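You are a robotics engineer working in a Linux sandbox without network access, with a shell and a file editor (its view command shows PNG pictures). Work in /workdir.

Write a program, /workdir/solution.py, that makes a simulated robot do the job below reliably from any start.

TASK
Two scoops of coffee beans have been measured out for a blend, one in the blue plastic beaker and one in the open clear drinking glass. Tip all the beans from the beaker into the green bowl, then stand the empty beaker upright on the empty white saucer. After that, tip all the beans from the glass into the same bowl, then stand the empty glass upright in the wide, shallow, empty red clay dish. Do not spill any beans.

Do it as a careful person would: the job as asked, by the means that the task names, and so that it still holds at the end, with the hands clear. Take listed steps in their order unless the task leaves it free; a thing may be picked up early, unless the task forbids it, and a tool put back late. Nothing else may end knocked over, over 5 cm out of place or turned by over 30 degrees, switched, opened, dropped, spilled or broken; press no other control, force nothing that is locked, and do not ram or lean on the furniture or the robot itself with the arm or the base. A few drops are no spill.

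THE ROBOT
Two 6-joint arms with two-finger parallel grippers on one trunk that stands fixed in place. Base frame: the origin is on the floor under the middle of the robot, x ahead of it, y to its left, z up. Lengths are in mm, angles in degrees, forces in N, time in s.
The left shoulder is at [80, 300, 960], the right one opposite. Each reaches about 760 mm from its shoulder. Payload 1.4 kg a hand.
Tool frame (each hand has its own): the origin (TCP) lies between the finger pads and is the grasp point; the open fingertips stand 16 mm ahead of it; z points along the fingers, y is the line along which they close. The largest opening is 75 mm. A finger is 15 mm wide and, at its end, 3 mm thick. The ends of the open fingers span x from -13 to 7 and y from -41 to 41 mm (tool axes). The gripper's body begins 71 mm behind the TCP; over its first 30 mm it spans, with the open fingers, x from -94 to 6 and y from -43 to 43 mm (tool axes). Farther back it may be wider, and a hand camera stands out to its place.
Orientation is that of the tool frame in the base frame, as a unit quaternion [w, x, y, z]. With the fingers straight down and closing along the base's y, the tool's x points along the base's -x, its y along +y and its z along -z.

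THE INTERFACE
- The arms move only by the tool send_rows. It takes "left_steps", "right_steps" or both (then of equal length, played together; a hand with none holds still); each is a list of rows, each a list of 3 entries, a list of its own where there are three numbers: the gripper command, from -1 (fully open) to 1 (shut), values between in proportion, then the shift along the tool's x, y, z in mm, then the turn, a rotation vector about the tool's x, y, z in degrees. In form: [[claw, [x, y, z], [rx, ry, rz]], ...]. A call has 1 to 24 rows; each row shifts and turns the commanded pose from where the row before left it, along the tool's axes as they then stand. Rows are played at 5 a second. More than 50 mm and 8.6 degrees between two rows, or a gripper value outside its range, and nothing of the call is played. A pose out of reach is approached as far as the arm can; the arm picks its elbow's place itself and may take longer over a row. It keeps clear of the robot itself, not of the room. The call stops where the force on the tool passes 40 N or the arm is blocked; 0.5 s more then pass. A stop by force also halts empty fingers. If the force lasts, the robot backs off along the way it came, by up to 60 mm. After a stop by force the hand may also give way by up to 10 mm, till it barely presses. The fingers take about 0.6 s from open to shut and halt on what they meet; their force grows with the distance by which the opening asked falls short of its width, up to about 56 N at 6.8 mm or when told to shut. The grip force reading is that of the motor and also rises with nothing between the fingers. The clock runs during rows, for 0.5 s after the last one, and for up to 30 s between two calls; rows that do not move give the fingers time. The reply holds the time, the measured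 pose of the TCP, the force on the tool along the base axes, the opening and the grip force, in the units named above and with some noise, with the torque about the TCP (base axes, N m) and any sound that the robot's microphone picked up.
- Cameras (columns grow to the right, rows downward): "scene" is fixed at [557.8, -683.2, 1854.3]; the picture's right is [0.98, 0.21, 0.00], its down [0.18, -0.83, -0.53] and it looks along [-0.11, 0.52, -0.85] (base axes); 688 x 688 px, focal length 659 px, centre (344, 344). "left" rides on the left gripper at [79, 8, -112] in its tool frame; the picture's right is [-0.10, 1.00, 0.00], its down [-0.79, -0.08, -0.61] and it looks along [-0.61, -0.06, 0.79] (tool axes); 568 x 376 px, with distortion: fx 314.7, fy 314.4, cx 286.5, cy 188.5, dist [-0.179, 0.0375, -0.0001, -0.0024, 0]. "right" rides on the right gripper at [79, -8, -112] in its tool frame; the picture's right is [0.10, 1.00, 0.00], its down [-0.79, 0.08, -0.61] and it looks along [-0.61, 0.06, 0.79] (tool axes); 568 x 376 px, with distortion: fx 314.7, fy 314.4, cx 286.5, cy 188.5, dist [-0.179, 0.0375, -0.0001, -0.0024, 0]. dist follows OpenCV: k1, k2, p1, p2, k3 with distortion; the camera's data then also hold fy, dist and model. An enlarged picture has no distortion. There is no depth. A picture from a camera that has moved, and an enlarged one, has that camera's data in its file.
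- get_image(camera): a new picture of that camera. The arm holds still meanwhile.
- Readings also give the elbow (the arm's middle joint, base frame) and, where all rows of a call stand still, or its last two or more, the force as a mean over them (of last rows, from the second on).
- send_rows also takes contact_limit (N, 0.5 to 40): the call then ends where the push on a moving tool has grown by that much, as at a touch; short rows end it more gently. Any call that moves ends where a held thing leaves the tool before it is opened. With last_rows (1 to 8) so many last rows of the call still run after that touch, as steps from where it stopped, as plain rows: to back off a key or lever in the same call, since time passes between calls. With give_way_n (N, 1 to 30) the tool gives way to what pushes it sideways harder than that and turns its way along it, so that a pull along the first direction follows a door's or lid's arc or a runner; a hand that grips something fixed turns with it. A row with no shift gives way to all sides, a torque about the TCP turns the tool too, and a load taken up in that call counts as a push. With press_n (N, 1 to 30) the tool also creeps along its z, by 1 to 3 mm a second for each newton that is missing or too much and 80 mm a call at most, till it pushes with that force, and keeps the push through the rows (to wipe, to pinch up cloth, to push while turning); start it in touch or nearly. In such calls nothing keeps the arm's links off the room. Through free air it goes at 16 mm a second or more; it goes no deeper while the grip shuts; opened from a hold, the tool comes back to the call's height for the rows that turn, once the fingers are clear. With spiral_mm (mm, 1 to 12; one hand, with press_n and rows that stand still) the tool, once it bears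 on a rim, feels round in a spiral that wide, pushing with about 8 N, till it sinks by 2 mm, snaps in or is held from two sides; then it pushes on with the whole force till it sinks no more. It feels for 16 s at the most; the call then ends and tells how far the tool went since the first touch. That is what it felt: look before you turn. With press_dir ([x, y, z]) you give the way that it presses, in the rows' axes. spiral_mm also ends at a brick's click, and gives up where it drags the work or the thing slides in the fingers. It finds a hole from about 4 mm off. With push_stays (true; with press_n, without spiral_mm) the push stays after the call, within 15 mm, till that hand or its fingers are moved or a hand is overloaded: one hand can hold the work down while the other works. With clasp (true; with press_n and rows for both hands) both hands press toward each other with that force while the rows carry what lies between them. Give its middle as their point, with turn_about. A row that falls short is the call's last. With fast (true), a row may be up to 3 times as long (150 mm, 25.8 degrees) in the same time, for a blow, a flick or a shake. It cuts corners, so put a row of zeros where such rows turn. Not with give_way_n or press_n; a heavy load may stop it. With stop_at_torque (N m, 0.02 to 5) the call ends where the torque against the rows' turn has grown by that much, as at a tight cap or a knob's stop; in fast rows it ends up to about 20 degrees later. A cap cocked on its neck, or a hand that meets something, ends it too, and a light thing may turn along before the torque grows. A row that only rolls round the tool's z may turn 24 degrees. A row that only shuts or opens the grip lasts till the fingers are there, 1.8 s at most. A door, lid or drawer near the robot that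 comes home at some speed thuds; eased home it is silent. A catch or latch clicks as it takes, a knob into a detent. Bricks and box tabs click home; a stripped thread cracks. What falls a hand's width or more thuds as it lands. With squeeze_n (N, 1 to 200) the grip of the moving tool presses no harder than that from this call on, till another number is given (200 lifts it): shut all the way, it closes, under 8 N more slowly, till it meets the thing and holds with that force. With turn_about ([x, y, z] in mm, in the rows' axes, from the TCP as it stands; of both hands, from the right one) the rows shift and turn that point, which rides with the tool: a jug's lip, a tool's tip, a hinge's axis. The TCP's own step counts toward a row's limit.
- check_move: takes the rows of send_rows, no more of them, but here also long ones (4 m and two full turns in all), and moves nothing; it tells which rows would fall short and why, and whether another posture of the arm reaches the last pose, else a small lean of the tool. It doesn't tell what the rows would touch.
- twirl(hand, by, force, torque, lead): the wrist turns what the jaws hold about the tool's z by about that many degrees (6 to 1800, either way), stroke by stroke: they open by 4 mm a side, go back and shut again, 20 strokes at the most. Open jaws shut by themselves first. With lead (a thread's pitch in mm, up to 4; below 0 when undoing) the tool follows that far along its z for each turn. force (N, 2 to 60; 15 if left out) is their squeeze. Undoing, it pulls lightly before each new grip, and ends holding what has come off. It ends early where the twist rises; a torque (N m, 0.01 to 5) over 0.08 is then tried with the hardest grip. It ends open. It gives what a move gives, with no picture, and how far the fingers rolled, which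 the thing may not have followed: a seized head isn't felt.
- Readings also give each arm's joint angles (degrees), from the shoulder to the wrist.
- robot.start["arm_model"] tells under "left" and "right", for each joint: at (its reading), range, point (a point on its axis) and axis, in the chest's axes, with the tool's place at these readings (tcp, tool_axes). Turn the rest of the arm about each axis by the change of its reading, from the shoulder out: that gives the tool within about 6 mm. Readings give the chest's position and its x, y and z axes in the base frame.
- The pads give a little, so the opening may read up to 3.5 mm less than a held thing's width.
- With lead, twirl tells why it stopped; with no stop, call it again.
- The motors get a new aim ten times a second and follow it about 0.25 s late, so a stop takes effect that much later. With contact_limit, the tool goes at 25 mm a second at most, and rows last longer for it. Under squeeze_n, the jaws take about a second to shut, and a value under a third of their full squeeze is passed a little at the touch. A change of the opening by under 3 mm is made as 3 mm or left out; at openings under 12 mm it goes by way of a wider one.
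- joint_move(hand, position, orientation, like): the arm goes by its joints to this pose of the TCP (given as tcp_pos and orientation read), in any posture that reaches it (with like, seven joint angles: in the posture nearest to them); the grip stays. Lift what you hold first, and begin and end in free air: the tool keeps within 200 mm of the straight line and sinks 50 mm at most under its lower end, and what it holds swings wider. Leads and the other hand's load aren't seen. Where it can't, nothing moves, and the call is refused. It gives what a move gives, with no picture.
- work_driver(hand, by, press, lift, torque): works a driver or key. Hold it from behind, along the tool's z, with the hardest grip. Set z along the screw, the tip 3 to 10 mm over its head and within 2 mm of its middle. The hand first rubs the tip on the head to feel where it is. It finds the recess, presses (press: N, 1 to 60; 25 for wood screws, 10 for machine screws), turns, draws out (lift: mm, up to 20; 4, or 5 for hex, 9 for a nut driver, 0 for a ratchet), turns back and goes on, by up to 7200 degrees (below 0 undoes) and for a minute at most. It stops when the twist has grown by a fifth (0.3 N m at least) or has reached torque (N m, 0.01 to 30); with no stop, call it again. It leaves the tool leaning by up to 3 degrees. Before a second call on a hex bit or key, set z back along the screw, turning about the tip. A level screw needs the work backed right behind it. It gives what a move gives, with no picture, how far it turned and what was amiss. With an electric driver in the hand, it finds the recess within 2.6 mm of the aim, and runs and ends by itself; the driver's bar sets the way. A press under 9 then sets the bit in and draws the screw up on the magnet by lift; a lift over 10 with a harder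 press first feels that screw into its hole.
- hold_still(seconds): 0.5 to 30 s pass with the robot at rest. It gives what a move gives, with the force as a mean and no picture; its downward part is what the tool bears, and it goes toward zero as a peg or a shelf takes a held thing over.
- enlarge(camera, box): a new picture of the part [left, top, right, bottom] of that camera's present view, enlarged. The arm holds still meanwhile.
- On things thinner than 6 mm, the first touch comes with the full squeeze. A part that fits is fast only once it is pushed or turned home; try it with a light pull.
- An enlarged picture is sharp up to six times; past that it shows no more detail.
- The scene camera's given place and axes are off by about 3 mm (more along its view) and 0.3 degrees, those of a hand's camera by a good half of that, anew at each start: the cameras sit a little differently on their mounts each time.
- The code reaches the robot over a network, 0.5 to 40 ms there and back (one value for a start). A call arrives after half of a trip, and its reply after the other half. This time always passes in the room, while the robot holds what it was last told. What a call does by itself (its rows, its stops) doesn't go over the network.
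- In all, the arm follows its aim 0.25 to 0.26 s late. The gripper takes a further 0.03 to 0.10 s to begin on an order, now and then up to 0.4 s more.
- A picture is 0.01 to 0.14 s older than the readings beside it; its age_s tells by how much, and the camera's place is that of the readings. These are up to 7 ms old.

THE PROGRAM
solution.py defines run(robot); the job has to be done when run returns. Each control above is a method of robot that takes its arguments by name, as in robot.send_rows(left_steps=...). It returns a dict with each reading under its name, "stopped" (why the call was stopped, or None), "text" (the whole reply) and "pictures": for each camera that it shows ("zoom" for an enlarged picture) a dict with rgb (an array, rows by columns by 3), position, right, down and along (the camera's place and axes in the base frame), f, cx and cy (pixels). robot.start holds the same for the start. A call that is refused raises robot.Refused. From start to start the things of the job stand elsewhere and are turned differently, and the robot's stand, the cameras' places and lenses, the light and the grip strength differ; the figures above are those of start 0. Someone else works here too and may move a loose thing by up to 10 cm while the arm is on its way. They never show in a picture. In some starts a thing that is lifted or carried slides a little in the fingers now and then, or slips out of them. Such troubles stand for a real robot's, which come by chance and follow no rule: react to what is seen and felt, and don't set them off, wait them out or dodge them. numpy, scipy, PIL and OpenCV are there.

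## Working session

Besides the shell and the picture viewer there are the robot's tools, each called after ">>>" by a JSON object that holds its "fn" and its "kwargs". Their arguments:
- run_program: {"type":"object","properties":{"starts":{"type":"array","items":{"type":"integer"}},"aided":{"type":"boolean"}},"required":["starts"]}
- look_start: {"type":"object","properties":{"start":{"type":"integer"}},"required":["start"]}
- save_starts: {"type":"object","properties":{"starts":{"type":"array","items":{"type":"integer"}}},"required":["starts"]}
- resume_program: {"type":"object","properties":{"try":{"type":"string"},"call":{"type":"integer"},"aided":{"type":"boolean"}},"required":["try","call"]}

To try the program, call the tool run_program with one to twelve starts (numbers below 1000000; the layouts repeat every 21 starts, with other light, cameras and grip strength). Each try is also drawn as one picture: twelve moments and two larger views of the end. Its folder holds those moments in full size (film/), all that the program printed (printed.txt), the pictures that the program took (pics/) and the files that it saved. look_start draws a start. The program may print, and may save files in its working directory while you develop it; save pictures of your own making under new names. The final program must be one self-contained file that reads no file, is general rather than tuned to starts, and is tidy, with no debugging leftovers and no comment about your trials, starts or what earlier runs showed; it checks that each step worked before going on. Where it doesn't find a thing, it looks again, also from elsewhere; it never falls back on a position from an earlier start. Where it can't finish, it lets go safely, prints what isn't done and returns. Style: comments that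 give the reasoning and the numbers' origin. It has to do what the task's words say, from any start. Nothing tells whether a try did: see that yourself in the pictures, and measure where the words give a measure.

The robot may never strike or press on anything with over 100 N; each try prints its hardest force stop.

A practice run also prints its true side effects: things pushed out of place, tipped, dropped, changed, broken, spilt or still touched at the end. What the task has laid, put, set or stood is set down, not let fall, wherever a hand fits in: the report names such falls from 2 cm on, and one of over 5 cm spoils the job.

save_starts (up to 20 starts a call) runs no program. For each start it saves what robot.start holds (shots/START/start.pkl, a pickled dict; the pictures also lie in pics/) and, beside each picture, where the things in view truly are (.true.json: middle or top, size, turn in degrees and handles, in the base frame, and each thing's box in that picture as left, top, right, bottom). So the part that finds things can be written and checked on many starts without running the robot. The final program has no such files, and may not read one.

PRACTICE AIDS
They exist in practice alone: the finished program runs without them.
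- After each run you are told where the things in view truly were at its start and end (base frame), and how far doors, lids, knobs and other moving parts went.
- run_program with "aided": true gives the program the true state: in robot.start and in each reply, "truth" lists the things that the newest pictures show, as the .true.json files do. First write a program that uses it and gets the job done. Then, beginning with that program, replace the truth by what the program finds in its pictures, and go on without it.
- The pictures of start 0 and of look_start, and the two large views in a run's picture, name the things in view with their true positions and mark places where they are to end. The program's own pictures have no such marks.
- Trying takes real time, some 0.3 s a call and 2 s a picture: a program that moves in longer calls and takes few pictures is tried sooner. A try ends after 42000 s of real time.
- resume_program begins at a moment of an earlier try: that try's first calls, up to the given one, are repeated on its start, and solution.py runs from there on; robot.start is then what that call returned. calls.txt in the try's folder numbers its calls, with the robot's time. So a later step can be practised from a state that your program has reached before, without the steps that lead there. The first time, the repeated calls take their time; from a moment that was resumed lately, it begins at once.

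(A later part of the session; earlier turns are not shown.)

View /workdir/pics/show.png

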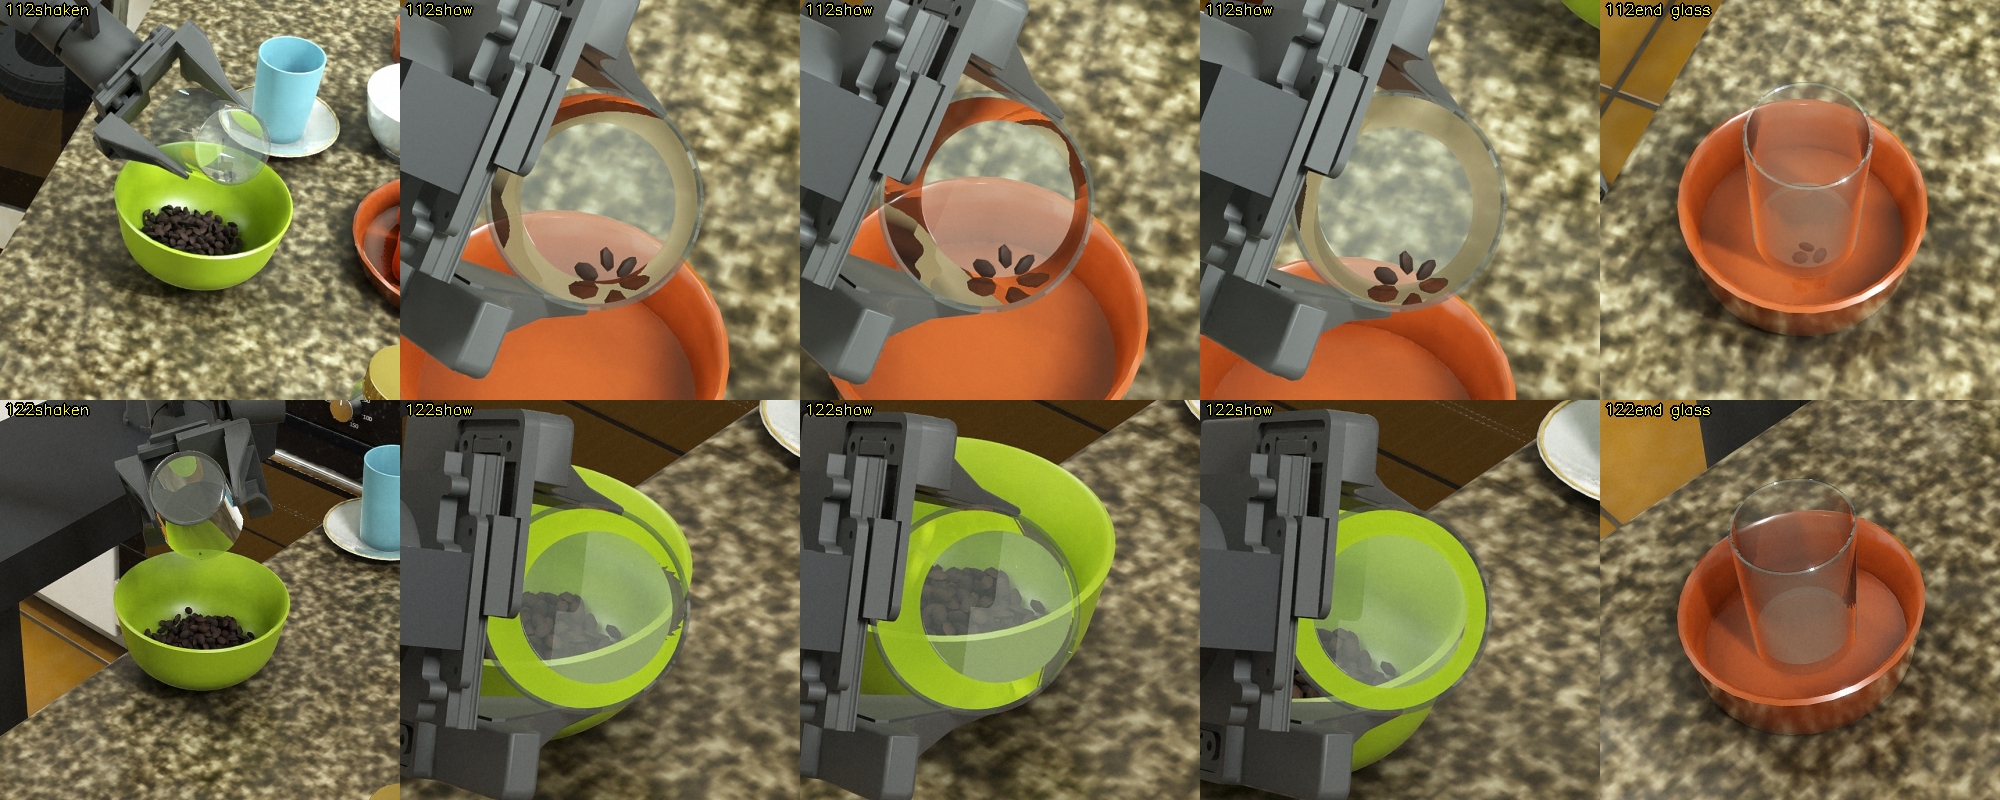

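```bash
cd /workdir && ls && ls runs | tail -20 && wc -l src/*.py && cat build.sh && cat src/f_job.py
```

```text
build.sh
dev
pics
runs
shots
solution.py
src
start0
014_start105
014_start52
014_start58
015_start101
015_start103
015_start107
015_start108
015_start110
016_start112
016_start113
016_start114
016_start115
016_start116
016_start117
016_start118
016_start119
016_start120
016_start121
016_start122
016_start123
  213 src/a_base.py
  124 src/b_vision.py
  294 src/c_arm.py
  171 src/d_scene.py
   25 src/dbg.py
  120 src/e_plan.py
  326 src/f_job.py
 1273 total
#!/bin/bash
# build.sh        -> development build (with logging); build.sh final -> tidy build
cd /workdir
if [ "$1" = final ]; then cat src/[a-f]_*.py | grep -v '#DBG' > solution.py
else cat src/a_base.py src/dbg.py src/[b-f]_*.py > solution.py; fi
python3 -c "import ast;ast.parse(open('solution.py').read())" && wc -l solution.py
python3 dev/lint.py


# ---------------------------------------------------------------- the job

# Ways to take a cup: cost, the hand's pitch, and the TCP's height on the cup. The cups widen upward,
# so the fingers bear above the TCP: taken any higher, a cup hangs from its rim, where it swivels and
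# slides. A flat hand pours farthest, but its camera must clear what lies below.
GRASPS = (0, 28, 52), (3, 34, 51), (7, 40, 54), (12, 45, 60)
# In N: enough against swivelling, while a much harder grip squeezes a tapered cup up and out.
SQUEEZE = {BEAKER: 25, GLASS: 33}
TRIES = 12


class Job:
    def __init__(self, robot):
        self.robot = robot
        self.arms = {side: Arm(robot, side) for side in ('left', 'right')}
        self.scene = None
        self.taken_from = None
        self.pours = {BEAKER: 0, GLASS: 0}
        self.seated = set()
        self.arrived = set()  # the cups whose beans have shown in the bowl

    # ---- looking

    @staticmethod
    def posture_at(arm, p, azimuth, pitch, roll=0):
        """The posture for a pose that is given for the left hand and mirrored for the right."""
        sign = 1 if arm.side == 'left' else -1
        return arm.posture(np.multiply(p, [1.0, sign, 1]), hand_axes(sign * azimuth, pitch) @ rot([0, 0, sign * roll]))[0]

    def park(self, arm, azimuth=55):
        """Fold the arm and swing it outward, out of the scene camera's sight lines."""
        q = self.posture_at(arm, [60, 300, 1045] + 225 * heading(azimuth), azimuth, 42)
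        if abs(arm.cruising(q) - arm.goal).max() > 3:
            arm.travel(q)

    def calibrate(self, arm):
        """Sight the granite with the wrist rolled both ways, which tells the joints' errors from
        the camera's. The later poses are spares for when glare spoils a sighting."""
        for pose in (([430, 250, 1090], -8, 55), ([540, 170, 1150], -15, 20, 85), ([520, 250, 1150], 10, 20, -85),
                     ([420, 120, 1100], -30, 55), ([430, 330, 1100], 10, 55, -40), ([400, 50, 1120], -20, 45, 40)):
            if len(arm.sightings) < 3:
                arm.travel(self.posture_at(arm, *pose))
                arm.look(self.scene.counter)
        if not arm.sightings:
            raise Trouble(f'the {arm.side} hand cannot find its bearings')

    def find(self, thing):
        """Look near where it was, then everywhere, then with the arms elsewhere, then from the hands."""
        scene, last = self.scene, self.scene.places.get(thing)
        if last is not None and scene.search(scene.overhead, thing, last):
            return
        for azimuth in 55, 0:
            for arm in self.arms.values():
                self.park(arm, azimuth)
            if scene.search(scene.overhead, thing):
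                return
        for arm in self.arms.values():
            if arm.held:
                continue
            self.calibrate(arm)
            for azimuth in -45, -20, 5:
                if thing not in scene.places:
                    arm.travel(self.posture_at(arm, [60, 300, 1060] + 350 * heading(azimuth), azimuth, 68))
                    scene.search((arm.side, arm.look(scene.counter)), thing)
            self.park(arm)
            if thing in scene.places:
                scene.pinpoint(thing)
                return
        raise Trouble(f'no upright {thing.name} is to be seen')

    def survey(self):
        """With the free arms out of the way, bring the places of all things up to date."""
        for arm in self.arms.values():
            if arm.held:
                arm.travel(arm.goal)
            else:
                self.park(arm)
        in_hand = [arm.held.cup for arm in self.arms.values() if arm.held]
        for thing in THINGS:
            if thing not in in_hand and not (thing in self.scene.places and self.scene.in_place(thing)):
                self.find(thing)
        log('PLACES', {t.name: p.round(1).tolist() for t, p in self.scene.places.items()})  #DBG

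    def steady_look(self, arm):
        arm.settle()
        view = arm.look(self.scene.counter); keep(self.scene, arm, "hand", view); return view  #DBG
        return arm.look(self.scene.counter)

    def has_slid(self, arm, view, limit=4):
        """Note how the cup sits in the hand now. True if it has moved by over limit mm or degrees."""
        before, arm.held = arm.held, self.scene.hold_seen(arm, view)
        return max(np.linalg.norm(arm.held.foot - before.foot), abs(arm.held.pitch - before.pitch)) > limit

    # ---- the steps

    def take(self, arm, cup):
        scene = self.scene
        self.calibrate(arm)
        foot, others = scene.places[cup], {thing: at for thing, at in scene.places.items() if thing is not cup}
        # The TCP stays 5 mm short of the cup's axis, which still leaves the pads well across it.
        holds = [(cost, Held(cup, np.array([5, 0, -height]) @ hand_axes(0, pitch), pitch))
                 for cost, pitch, height in GRASPS]
        p, R = plan_reach(arm, foot, holds, others)
        q = arm.posture(backed_off(p, R, STAND_OFF), R)[0]
        arm.travel(q)
        scene.verify(scene.places)
        arm.play([q], mm=14)
        scene.verify([cup], cup, self.steady_look(arm))
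        for distance in 28, 0:  # at 28 mm the fingers still have 10 mm to spare on each side
            arm.line(backed_off(p, R, distance), R)
            scene.verify([cup], cup, self.steady_look(arm))
        state(self, arm, cup, 'in')  #DBG
        arm.grip(SHUT, squeeze_n=SQUEEZE[cup])
        if not 2 * cup.radius - 10 < arm.opening < 2 * cup.radius + 1:
            raise Setback(f'the fingers missed the {cup.name}')
        p, R, _ = arm.pose()
        arm.held = Held(cup, (foot - p) @ R * [1, 0, 1], np.degrees(np.arcsin(-R[2, 2])))
        self.taken_from = scene.places.pop(cup)
        arm.play([arm.cruising(arm.goal)], mm=10)
        self.has_slid(arm, self.steady_look(arm))
        state(self, arm, cup, 'lifted')  #DBG

    def aim_pour(self, arm):
        """Tip the cup over the bowl by 65 degrees, where no bean moves yet. Returns the whole path."""
        scene, cup = self.scene, arm.held.cup
        for limit in 4, 8, 10, 10:  # a cup that creeps never comes to rest, and the bowl is wide enough
            if not arm.held.firm:
                break
            path = plan_pour(arm, scene.places, thorough=self.pours[cup] > 0)
            arm.travel(path[0])
            arm.settle(1)
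            scene.verify(scene.places)
            arm.play(path[:3], mm=12, degrees=4)
            view = self.steady_look(arm)
            if not self.has_slid(arm, view, limit):
                scene.verify([BOWL], BOWL, view)
                return path
        self.grip_anew(arm)

    def pour(self, arm):
        cup, path = arm.held.cup, self.aim_pour(arm)
        way_back = list(path[2::-1])
        try:
            for tilt, q in zip(TILTS[3:], path[3:]):
                arm.play([q], mm=6, degrees=1.5)  # slowly, so that the beans trickle rather than rush
                way_back.insert(0, q)
                arm.settle(1)
                state(self, arm, cup, 'tilt')  #DBG
                if tilt < 100:  # until then most of the beans can still be held back
                    self.scene.verify([BOWL])
            self.shake(arm)
            state(self, arm, cup, 'shaken')  #DBG
            self.pours[cup] += 1
        finally:
            # Whatever happened, right the cup over the bowl; higher, as friction now drags the other way.
            arm.play(arm.lifted(np.array(way_back), 15), mm=14, degrees=5)

    @staticmethod
    def shake(arm):
        """Jog the tipped cup along its axis by 8 mm, which loosens the beans that friction holds."""
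        q = arm.goal
        p, R, _ = arm.pose(q)
        drawn_up = arm.posture(p - 8 * R @ arm.held.axes[2], R)[0]
        arm.send([drawn_up, q] * 5 + [q] * 4)

    def beans_left(self, arm):
        """Show the scene camera the inside of the cup. Beans stay dark while the arm swings a
        little, unlike the granite's specks behind the glass."""
        cup, q = arm.held.cup, plan_showing(arm, self.scene.overhead[1].p)
        arm.travel(q)
        self.has_slid(arm, self.steady_look(arm))
        brightest = self.scene.floor_seen(arm)
        for swing in -2, 2:
            arm.travel(q + [swing, 0, 0, 0, 0, 0])
            brightest = np.maximum(brightest, self.scene.floor_seen(arm))
        darkest = cv2.blur(brightest, (8, 8)).min()  # over 4 mm, the thickness of a bean
        log('EMPTY?', cup.name, darkest, self.scene.light, 'visible', (brightest != 1).mean())  #DBG
        # Beans give up to 0.11; a bare floor 0.23 or more in the beaker's shade, and 0.4 in the glass.
        return darkest < {BEAKER: 0.18, GLASS: 0.3}[cup]

    def set_down(self, arm, foot, seat=None):
        scene, cup = self.scene, arm.held.cup
        for measured in False, True:
            # Should the cup have swivelled so far that the camera would land first, it may be set
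            # down leaning a little: it rocks upright from 25 degrees and more.
            holds = [(lean * 3, arm.held._replace(pitch=arm.held.pitch + lean)) for lean in (0, 3, 6, 10, 15)]
            p, R = plan_reach(arm, foot, holds, scene.places)
            p = p - 3 * heading(azimuth_of(R[:, 2]))  # on landing, the wrist gives and pushes the cup on
            q = arm.posture(p, R)[0]
            if not measured:
                arm.travel(q)
                scene.verify(scene.places)
            arm.play([arm.lifted(q, 60)], mm=10)  # above the dish's rim, which would hide the foot
            view = self.steady_look(arm)
            scene.verify([seat] if seat else [], seat, view)
            state(self, arm, cup, 'high')  #DBG
            if measured or not self.has_slid(arm, view):
                break
        arm.play([arm.lifted(q, 16)], mm=8)
        scene.verify([seat] if seat else [], seat, self.steady_look(arm))
        q = arm.posture(p, R)[0]  # by the newest calibration
        state(self, arm, cup, 'hover')  #DBG
        # The forces are too rough to feel the landing, but the hand stops following its command.
        # The soft arm presses with only about 2 N for each centimetre that it lags.
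        for depth in range(6, 37, 5):
            arm.play([arm.lifted(q, -depth)], mm=2.5)
            if arm.pose()[0][2] - arm.pose(arm.goal)[0][2] > 9:
                break
        state(self, arm, cup, 'pressed')  #DBG
        if abs(arm.pose()[0][2] - p[2]) > 12:
            raise Setback(f'the {cup.name} did not land where it should')
        arm.goal, arm.droop, arm.sense = arm.q, np.zeros(6), np.zeros(6)  # neither carry nor press
        arm.grip(SHUT)
        state(self, arm, cup, 'down')  #DBG
        scene.places[cup], arm.held = foot, None
        self.let_go(arm)
        state(self, arm, cup, 'left')  #DBG

    @staticmethod
    def let_go(arm):
        """Open the hand and draw it back from around whatever stands between the fingers."""
        arm.grip(OPEN)
        p, R, _ = arm.pose()
        if p[2] < CRUISE:
            arm.line(backed_off(p, R, STAND_OFF), R)

    def put_aside(self, arm):
        """Stand the cup on the counter, as near to where it came from as there is room."""
        spots = self.taken_from * [1, 1, 0] + grid(*[np.arange(-150, 151, 10)] * 2, [COUNTER])
        cost = np.linalg.norm(spots - self.taken_from, axis=1)
        # Only between the known things is the counter sure to be bare.
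        known = np.array([self.taken_from, *self.scene.places.values()])
        cost[((spots < known.min(0)) | (spots > known.max(0))).any(1)] = np.inf
        for thing, foot in self.scene.places.items():
            cost[np.linalg.norm(spots - foot, axis=1) < thing.radius + arm.held.cup.radius + 20] = np.inf
        self.set_down(arm, spots[cost.argmin()])

    def grip_anew(self, arm):
        name = arm.held.cup.name
        self.put_aside(arm)
        raise Setback(f'the {name} has slid too far and needs a new grip')

    def serve(self, cup, seat):
        """Empty a cup and stand it on its seat. After a setback, look afresh and go on from there."""
        scene, arm = self.scene, self.arms[cup.side]
        play = min(seat.profile[0][0] - cup.profile[0][0] + 2, 20)  # as far as the seat's floor is flat
        self.seated.discard(cup)
        for _ in range(TRIES):
            try:
                self.survey()
                if cup in scene.emptied and not arm.held:
                    if np.linalg.norm((scene.places[cup] - scene.places[seat])[:2]) < play:
                        self.seated.add(cup)
                        return
                if not arm.held:
                    self.take(arm, cup)
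                while cup not in scene.emptied:
                    if self.pours[cup] and not self.beans_left(arm):
                        scene.emptied.add(cup)
                    elif self.pours[cup] < 3:
                        self.pour(arm)
                    else:  # a dark spot that three pours have not shifted is more likely a shadow
                        print(f'Something dark still shows in the {cup.name}; it may not be empty.')
                        scene.emptied.add(cup)
                if arm.held.height < seat.height + 4:  # the fingers would land on the seat's rim
                    self.grip_anew(arm)
                self.set_down(arm, scene.places[seat] + seat.floor * UP, seat)
            except Setback as setback:
                print(f'Looking again: {setback}.')
                log('SETBACK', setback)  #DBG
                if not arm.held:
                    self.let_go(arm)
        raise Trouble(f'too many setbacks with the {cup.name}')

    def work(self):
        for arm in self.arms.values():
            # The hands start beside the counter's front edge and below its top.
            p, R, _ = arm.pose()
            arm.line(p + [-40, 0, 80], R, mm=20)
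            arm.play([self.posture_at(arm, [290, 300, 1040], 0, 45)])
            self.park(arm)
        self.scene = Scene(self.robot, self.arms)
        heap = 0
        for cup, seat in zip(CUPS, SEATS):
            self.serve(cup, seat)
            before, heap = heap, self.scene.heap_seen()
            log('HEAP', heap)  #DBG
            if heap > before + 100:  # two beans' worth, as the bowl's wall can hide most of the heap
                self.arrived.add(cup)
        self.serve(BEAKER, SAUCER)  # only looks, unless the beaker was disturbed since

    def wind_up(self):
        """Stand down whatever is held and take the hands clear."""
        for arm in self.arms.values():
            try:
                if arm.held:
                    self.put_aside(arm)
                else:
                    self.let_go(arm)
                self.park(arm)
            except (Trouble, self.robot.Refused) as trouble:
                print(f'The {arm.side} hand stays where it is: {trouble}.')

    def report(self):
        for cup, seat in zip(CUPS, SEATS):
            if not (self.scene and cup in self.scene.emptied):
                print(f'Not done: the {cup.name} has not been emptied into the bowl.')
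            elif cup not in self.arrived:
                print(f'Not sure: the beans from the {cup.name} have not been seen in the bowl.')
            if cup not in self.seated:
                print(f'Not done: the {cup.name} has not been seen standing on the {seat.name}.')
        if self.seated == self.arrived == set(CUPS):
            print('Done: the beans are in the bowl, and both cups stand in their places.')


def run(robot):
    job = Job(robot)
    try:
        job.work()
    except (Trouble, robot.Refused) as trouble:
        print(f'Giving up: {trouble}.')
        job.wind_up()
    job.report()
    finish(job)  #DBG
```

```bash
cd /workdir && cat src/a_base.py src/dbg.py src/b_vision.py
```

```text
"""Tip the beans from the beaker and the glass into the bowl, and stand each cup in its place.

The scene camera finds the things by their outlines. The arms' readings can be centimetres off,
so each hand is calibrated against the scene camera through the granite's speckle, which both
cameras see. A cup is taken from the side and poured by rolling the wrist about the cup's lip.
Lengths are in mm and angles in degrees, in the base frame as the scene camera sees it.
"""
import copy
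import itertools
from collections import namedtuple

import cv2
import numpy as np
from scipy.optimize import least_squares
from scipy.spatial.distance import cdist
from scipy.spatial.transform import Rotation

UP = np.array([0.0, 0.0, 1.0])
COUNTER = 900.0  # height of the worktop


class Trouble(Exception):
    """The job cannot go on."""


class Setback(Trouble):
    """A step did not work, but may after a fresh look."""


# ---------------------------------------------------------------- geometry

def unit(v):
    return v / np.linalg.norm(v, axis=-1, keepdims=True)


def rot(vector):
    """Rotation matrices from rotation vectors."""
    vector = np.asarray(vector, float)
    flat = Rotation.from_rotvec(vector.reshape(-1, 3), degrees=True).as_matrix()
    return flat.reshape(vector.shape + (3,))


def about(axis, angle):
    return rot(np.asarray(angle, float)[..., None] * axis)


def rotvec(matrix):
    return Rotation.from_matrix(matrix).as_rotvec(degrees=True)


def apply(matrix, v):
    return np.einsum('...ij,...j->...i', matrix, v)


def angle_about(axis, a, b):
    """The signed turn about axis that takes the direction a to b."""
    return np.degrees(np.arctan2(np.cross(a, b) @ axis, (a * b).sum(-1) - (a @ axis) * (b @ axis)))


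def angle_between(a, b):
    return np.degrees(np.arccos(np.clip((unit(a) * unit(b)).sum(-1), -1, 1)))


def heading(azimuth):
    return about(UP, azimuth)[..., 0]


def azimuth_of(v):
    return np.degrees(np.arctan2(v[..., 1], v[..., 0]))


def hand_axes(azimuth, pitch):
    """Tool axes with the fingers pitched below the level and the camera underneath them.
    The last joint's range rules out the camera on top."""
    return about(UP, azimuth) @ about(np.array([0.0, 1.0, 0.0]), 90 + np.asarray(pitch))


# ---------------------------------------------------------------- pictures

class View:
    """A picture with its camera: place p and axes R (right, down, along)."""

    def __init__(self, picture):
        self.rgb = np.ascontiguousarray(picture['rgb'])
        self.size = np.array(self.rgb.shape[1::-1])
        self.p = np.array(picture['position'], float)
        axes = np.column_stack([picture['right'], picture['down'], picture['along']])
        self.R = Rotation.from_matrix(axes).as_matrix()
        self.f = np.array([picture['f'], picture.get('fy', picture['f'])])
        self.centre = np.array([picture['cx'], picture['cy']]) - 0.5  # to pixel indices
        self.dist = np.array(picture.get('dist', np.zeros(5)), float)

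    def placed(self, p, R):
        other = copy.copy(self)
        other.p, other.R = p, R
        return other

    def _distort(self, xy):
        if not self.dist.any():
            return xy
        k1, k2, p1, p2, k3 = self.dist
        x, y = np.clip(xy[..., 0], -3, 3), np.clip(xy[..., 1], -3, 3)
        r2 = x * x + y * y
        gain = 1 + r2 * (k1 + r2 * (k2 + r2 * k3))
        return np.stack([x * gain + 2 * p1 * x * y + p2 * (r2 + 2 * x * x),
                         y * gain + 2 * p2 * x * y + p1 * (r2 + 2 * y * y)], -1)

    def project(self, points):
        local = (points - self.p) @ self.R
        xy = local[..., :2] / np.maximum(local[..., 2:], 1e-3)
        return self._distort(xy) * self.f + self.centre

    def rays(self, pixels):
        xy = seen = (pixels - self.centre) / self.f
        for _ in range(12):
            xy = xy + seen - self._distort(xy)
        return np.concatenate([xy, np.ones_like(xy[..., :1])], -1) @ self.R.T

    def on_counter(self, pixels):
        rays = self.rays(pixels)
        return self.p + rays * (COUNTER - self.p[2]) / np.minimum(rays[..., 2:], -1e-6)

    def inside(self, pixels):
        return ((pixels > 2) & (pixels < self.size - 3)).all(-1)

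    def scale(self, point):
        """Pixels per mm at a point."""
        return self.f[0] / max((point - self.p) @ self.R[:, 2], 50.0)


def sample(image, pixels):
    """An image's values at an array of pixels; 0 outside it."""
    flat = np.clip(pixels, -1e4, 1e4).astype(np.float32).reshape(-1, 2)
    block = np.resize(flat, (len(flat) // 1024 + 1, 1024, 2))  # OpenCV takes no long lists
    values = cv2.remap(image, block, None, cv2.INTER_LINEAR).reshape((-1,) + image.shape[2:])
    return values[:len(flat)].reshape(pixels.shape[:-1] + image.shape[2:])


def blur(image, sigma):
    return cv2.GaussianBlur(image, (0, 0), sigma)


def grey(rgb):
    return cv2.cvtColor(rgb, cv2.COLOR_RGB2GRAY).astype(np.float32)


def speckle(image):
    """The fine pattern of a grey picture, freed of lighting and contrast."""
    detail = blur(image, 0.9) - blur(image, 4)
    return detail / np.sqrt(blur(detail * detail, 6) + 4)


class CounterMap:
    """The granite's pattern from above, made of scene pictures; a hand camera is located on it."""
    CORNER = np.array([300.0, -750.0])  # with CELLS, covers all that the hands' cameras see well
    CELLS = (560, 1000)
    STEP = 1.5  # the speckles are 5 to 10 mm across
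    HALF = 14  # half of a matched patch in pixels: a dozen speckles

    def __init__(self, views):
        x, y = np.meshgrid(*(c + self.STEP * np.arange(n) for c, n in zip(self.CORNER, self.CELLS)))
        points = np.stack([x, y, np.full_like(x, COUNTER)], -1)
        self.image = np.zeros(x.shape, np.float32)  # 0 stands for unseen
        for view in views:
            pixels = view.project(points)
            seen = view.inside(pixels)
            self.image[seen] = sample(grey(view.rgb), pixels)[seen] + 1

    def _matches(self, view, pattern, reach):
        """Points of the counter, and the pixels at which they really show."""
        half, (width, height) = self.HALF, view.size
        points = view.on_counter(np.stack(np.meshgrid(np.arange(width), np.arange(height)), -1))
        drawn = sample(self.image, (points[..., :2] - self.CORNER) / self.STEP)
        # Seen flatter than about 13 degrees the pattern is smeared.
        usable = (drawn > 0) & (np.linalg.norm(points - view.p, axis=-1) < 4.5 * (view.p[2] - COUNTER))
        usable = cv2.erode(usable.astype(np.uint8), np.ones((half + 1, half + 1), np.uint8))
        drawn, padded = speckle(drawn), np.pad(pattern, reach)
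        found = []
        for y, x in itertools.product(range(half, height - half, half), range(half, width - half, half)):
            if not usable[y, x]:
                continue
            patch = drawn[y - half:y + half + 1, x - half:x + half + 1]
            window = padded[y - half:y + half + 1 + 2 * reach, x - half:x + half + 1 + 2 * reach]
            likeness = cv2.matchTemplate(window, patch, cv2.TM_CCOEFF_NORMED)
            _, best, _, (i, j) = cv2.minMaxLoc(likeness)
            if best > 0.45 and 0 < i < 2 * reach and 0 < j < 2 * reach:
                du, dv = ((c - a) / (4 * b - 2 * a - 2 * c + 1e-9)
                          for a, b, c in (likeness[j, i - 1:i + 2], likeness[j - 1:j + 2, i]))
                found.append([*points[y, x], x + i - reach + du, y + j - reach + dv])
        return np.hsplit(np.reshape(found, (-1, 5)), [3])

    def locate(self, view, reach):
        """The view at its true pose with that pose's covariance, or None. The view's given pose
        may be wrong by reach pixels."""
        pattern = speckle(grey(view.rgb))
        for window, tolerance in ((reach, 4), (10, 2), (4, 1)):
            points, pixels = self._matches(view, pattern, window)
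            if len(points) < 20:
                return None
            flat = (view.rays(pixels) @ view.R)[:, :2] * view.f
            _, agree = cv2.findHomography(points[:, :2], flat, cv2.RANSAC, tolerance, maxIters=20000)
            if agree is None or agree.sum() < 20:  # overlapping patches agree by chance up to a dozen
                return None
            points, pixels = points[agree.ravel() > 0], pixels[agree.ravel() > 0]

            def shifted(x, view=view):
                return view.placed(view.p + x[:3], rot(x[3:]) @ view.R)

            fit = least_squares(lambda x: np.r_[(shifted(x).project(points) - pixels).ravel(), x / 30],
                                np.zeros(6), loss='soft_l1', f_scale=0.5)
            view = shifted(fit.x)
        return view, np.linalg.inv(fit.jac.T @ fit.jac) * 0.6 ** 2  # 0.6 pixels of matching noise


import time, pickle  #DBG
np.set_printoptions(precision=1, suppress=True, linewidth=250)  #DBG
def log(*a):  #DBG
    with open('log.txt', 'a') as f: print(*[round(float(x), 2) if isinstance(x, (float, np.floating)) else x for x in a], file=f)  #DBG
REC = []  #DBG
def keep(scene, arm, tag, view):  #DBG
    d = dict(view.__dict__); d['rgb'] = cv2.imencode('.jpg', d['rgb'][..., ::-1], [cv2.IMWRITE_JPEG_QUALITY, 97])[1]  #DBG
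    with open('rec.pkl', 'ab') as f: pickle.dump(dict(tag=tag, side=arm.side, view=d, pose=arm.pose(), opening=arm.opening, held=arm.held and (arm.held.cup.name, arm.held.foot, arm.held.pitch), shadow=arm.shadow(arm.held and arm.held.cup), places={t.name: p for t, p in scene.places.items()}), f)  #DBG
def state(job, arm, cup, tag):  #DBG
    p, R, _ = arm.pose(); sc = job.scene.overhead[1]; P = job.scene.places[BOWL] + 70 * UP if tag in ('tilt', 'shaken') else p - 30 * UP  #DBG
    if 'truth' not in job.robot.start and tag != 'shaken': return  #DBG
    half = int(170 * sc.scale(P)); u, v = np.clip(sc.project(P), half, 688 - half).astype(int).tolist()  #DBG
    r = job.robot.enlarge(camera='scene', box=[u - half, v - half, u + half, v + half]); keep(job.scene, arm, tag, View(r['pictures']['zoom']))  #DBG
    T = {t['name']: t for t in r.get('truth', [])}; t = T.get({'beaker': 'tooth mug', 'glass': 'juice glass'}[cup.name])  #DBG
    if t and tag == 'in': state.off = job.scene.places[cup] + 45 * UP - t['centre']  #DBG
    ax = UP @ hand_axes(0, arm.held.pitch) if arm.held else UP @ R  #DBG
    log('STATE', tag, t and ((t['centre'] + getattr(state, 'off', 0) - p) @ R, t['tilt'], t['centre'], t['foot_top_z']), 'believed', arm.held and arm.held.foot + 45 * ax, angle_between(R @ ax, UP), 'bowl', [T['green bowl'][k] for k in ('centre', 'yaw')] if 'green bowl' in T else '')  #DBG
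def finish(job):  #DBG
    if not job.scene: return  #DBG
    a = job.arms['left']; S = job.scene  #DBG
    for t in (BEAKER, GLASS, BOWL):  #DBG
        if t in S.places: keep(job.scene, a, 'end ' + t.name, S.zoom(S.overhead, S.places[t] + 30 * UP, 110))  #DBG
    for tile in S.TILES: keep(job.scene, a, 'end tile', S.zoom(S.overhead, tile, 260))  #DBG
    for a in job.arms.values(): log('errors', a.errors)  #DBG


# ---------------------------------------------------------------- the things

def rings(*circles):
    """Spots on level circles, each given by its radius and height."""
    return np.vstack([radius * heading(np.arange(0, 360, 30)) + height * UP for radius, height in circles])


def grid(*axes):
    return np.stack(np.meshgrid(*axes, indexing='ij'), -1).reshape(-1, len(axes))


class Thing:
    """A round thing of the job: the side of the arm that works at it, its profile (radius and height,
    from foot to rim), the height of its floor, and its tints: colours with the spots that show them."""

    def __init__(self, name, side, profile, floor, *tints):
        self.name, self.side, self.profile, self.floor, self.tints = name, side, profile, floor, tints
        self.radius, self.height = profile[-1]

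    def outline(self, foot, axis, eye):
        """Points on the edges seen from eye, for a whole array of placings, and the stretch of edge
        that each point stands for (none where the thing itself hides it)."""
        foot, axis = (a[:, None] for a in np.broadcast_arrays(foot, axis))
        above = ((eye - foot) * axis).sum(-1, keepdims=True)
        near = eye - foot - above * axis
        away = np.linalg.norm(near, axis=-1, keepdims=True) + 1e-6
        near = near / away
        side = np.cross(axis, near)
        points, stretches, grazing = [], [], []
        for (r0, h0), (r1, h1) in zip(self.profile, self.profile[1:]):
            slope = (r1 - r0) / (h1 - h0)
            cos = np.clip((r0 + slope * (above - h0)) / away, -1, 1)  # where sight grazes this cone
            grazing.append(cos)
            h = np.arange(h0 + 2.0, h1, 4)[:, None]
            for sin in np.sqrt(1 - cos ** 2), -np.sqrt(1 - cos ** 2):
                out = cos * near + sin * side
                points.append(foot + (r0 + slope * (h - h0)) * out + h * axis)
                stretches.append(4 * (axis + slope * out) * (sin != 0) * np.ones_like(h))
        cos, sin, _ = heading(np.arange(0, 360, 7.5)).T[..., None]
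        for (r, h), limit, facing in (self.profile[0], grazing[0], -1), (self.profile[-1], grazing[-1], 1):
            points.append(foot + r * (cos * near + sin * side) + h * axis)
            shown = (cos > limit) | (facing * (above - h) > 0)
            stretches.append(np.radians(7.5) * r * (cos * side - sin * near) * shown)
        return np.concatenate(points, 1), np.concatenate(stretches, 1)


# The sizes are measured in enlarged pictures. The glass has no colour but that of its beans. A gold
# band tells the saucer from a white bowl, and a plain floor the dish from those that hold food.
BEAKER = Thing('beaker', 'left', [(27, 0), (32, 90)], 3, ('blue', rings((24, 40), (27, 80))))
SAUCER = Thing('saucer', 'left', [(35, 0), (59.5, 15)], 5, ('white', rings((25, 5), (46, 10))),
               ('gold', rings((57, 15), (58, 15))))
BOWL = Thing('bowl', 'left', [(36, 0), (50, 12), (66, 35), (75, 75)], 5,
             ('green', rings((62, 55), (68, 70))))
GLASS = Thing('glass', 'right', [(29, 0), (34, 90)], 10, ('beans', rings((8, 16), (17, 22))))
DISH = Thing('dish', 'right', [(62, 0), (68, 36)], 4, ('red', rings((40, 20), (59, 26))),
             ('plain', rings((12, 4), (26, 4), (40, 4))))
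CUPS, SEATS = (BEAKER, GLASS), (SAUCER, DISH)
THINGS = BEAKER, BOWL, SAUCER, DISH, GLASS  # the boldest first, as each may hide part of the next


class Clues:
    """The edges and colours of a picture at the scale of a place in it. free is 1 for the pixels
    that nothing known hides."""

    def __init__(self, view, place, free):
        self.view, self.px, self.free = view, view.scale(place), free
        image = blur(np.sqrt(view.rgb.astype(np.float32)) * 16, 0.8)  # the root evens out shadows
        gx, gy = cv2.Sobel(image, -1, 1, 0) / 8, cv2.Sobel(image, -1, 0, 1) / 8
        # An edge counts by how far it stands out from its surroundings and from the cameras' grain,
        # so the faint rim of the glass weighs about as much as a bold one.
        self.energy = (gx * gx + gy * gy).sum(-1)
        norm = self.energy + blur(self.energy, 3 * self.px) + 4
        self.edges = np.dstack([(gx * gx - gy * gy).sum(-1), (2 * gx * gy).sum(-1)]) / norm[..., None]

    def edge_support(self, thing, foot, axis, soft):
        """For each placing, the length of its outline that edges bear out within about soft mm,
        and the length in view."""
        points, stretches = thing.outline(foot, axis, self.view.p)
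        pixels = self.view.project(points)
        tx, ty = np.moveaxis(self.view.project(points + stretches / 10) - pixels, -1, 0) * 10 / self.px
        length = np.hypot(tx, ty) + 1e-6
        edges = sample(blur(self.edges, soft * self.px), pixels)
        along = (edges[..., 0] * (ty * ty - tx * tx) - 2 * edges[..., 1] * tx * ty) / length ** 2
        length = length * sample(self.free, pixels)
        return (np.minimum(along / 0.3, 1) * length).sum(-1), length.sum(-1)  # a clean edge gives 0.3

    def tinted(self, colour):
        """The pixels of a colour, with room for any cast, shade and gloss."""
        rgb = blur(self.view.rgb.astype(np.float32), 1.2) / 255
        hue, saturation, value = np.moveaxis(cv2.cvtColor(rgb, cv2.COLOR_RGB2HSV), -1, 0)
        blue = (abs(hue - 190) < 30) & (saturation > 0.22)
        # Granite varies by a quarter of its brightness, beans behind glass by about a tenth.
        mean = blur(value, 4 * self.px)
        mottle = np.sqrt(blur((value - mean) ** 2, 3 * self.px)) / (mean + 0.03)
        return {'blue': blue,
                'green': (abs(hue - 78) < 22) & (saturation > 0.45),
                'red': ((hue < 23) | (hue > 350)) & (saturation > 0.25),
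                'white': (saturation < 0.25) & (value > 0.45),
                'gold': (abs(hue - 48) < 25) & (saturation > 0.2) & (value > 0.55),
                'brown': ((hue < 45) | (hue > 270)) & (value < 0.5),
                'beans': ~blue & (saturation < 0.45) & (value < 0.55) & ((mottle < 0.14) | (mean < 0.2)),
                'plain': blur(self.energy, 1.5 * self.px) * self.px ** 2 < 40}[colour]

    def colour_share(self, foot, tints):
        """For each upright placing, how well the spots in view show their colours. Three in five
        count as all, since gloss and shade take some away."""
        share = np.ones(foot.shape[:-1])
        for colour, spots in tints:
            pixels = self.view.project(foot[..., None, :] + spots)
            free = sample(self.free, pixels)
            shown = sample(self.tinted(colour).astype(np.float32), pixels) * free
            share = share * np.minimum((shown.sum(-1) + 0.5) / (free.sum(-1) + 1) / 0.6, 1)
        return share

    def fit(self, thing, around, reach):
        """The best upright placing near a given one, with its edge support."""
        for span, step, soft in (reach, 2.0, 1.2), (2.0, 0.5, 0.7):
            feet = around + grid(*[np.arange(-span, span + 0.1, step)] * 2, [0])
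            borne, seen = self.edge_support(thing, feet, UP, soft)
            best = np.argmax(borne / (seen + 50))
            around = feet[best]
        return around, borne[best], seen[best]
```

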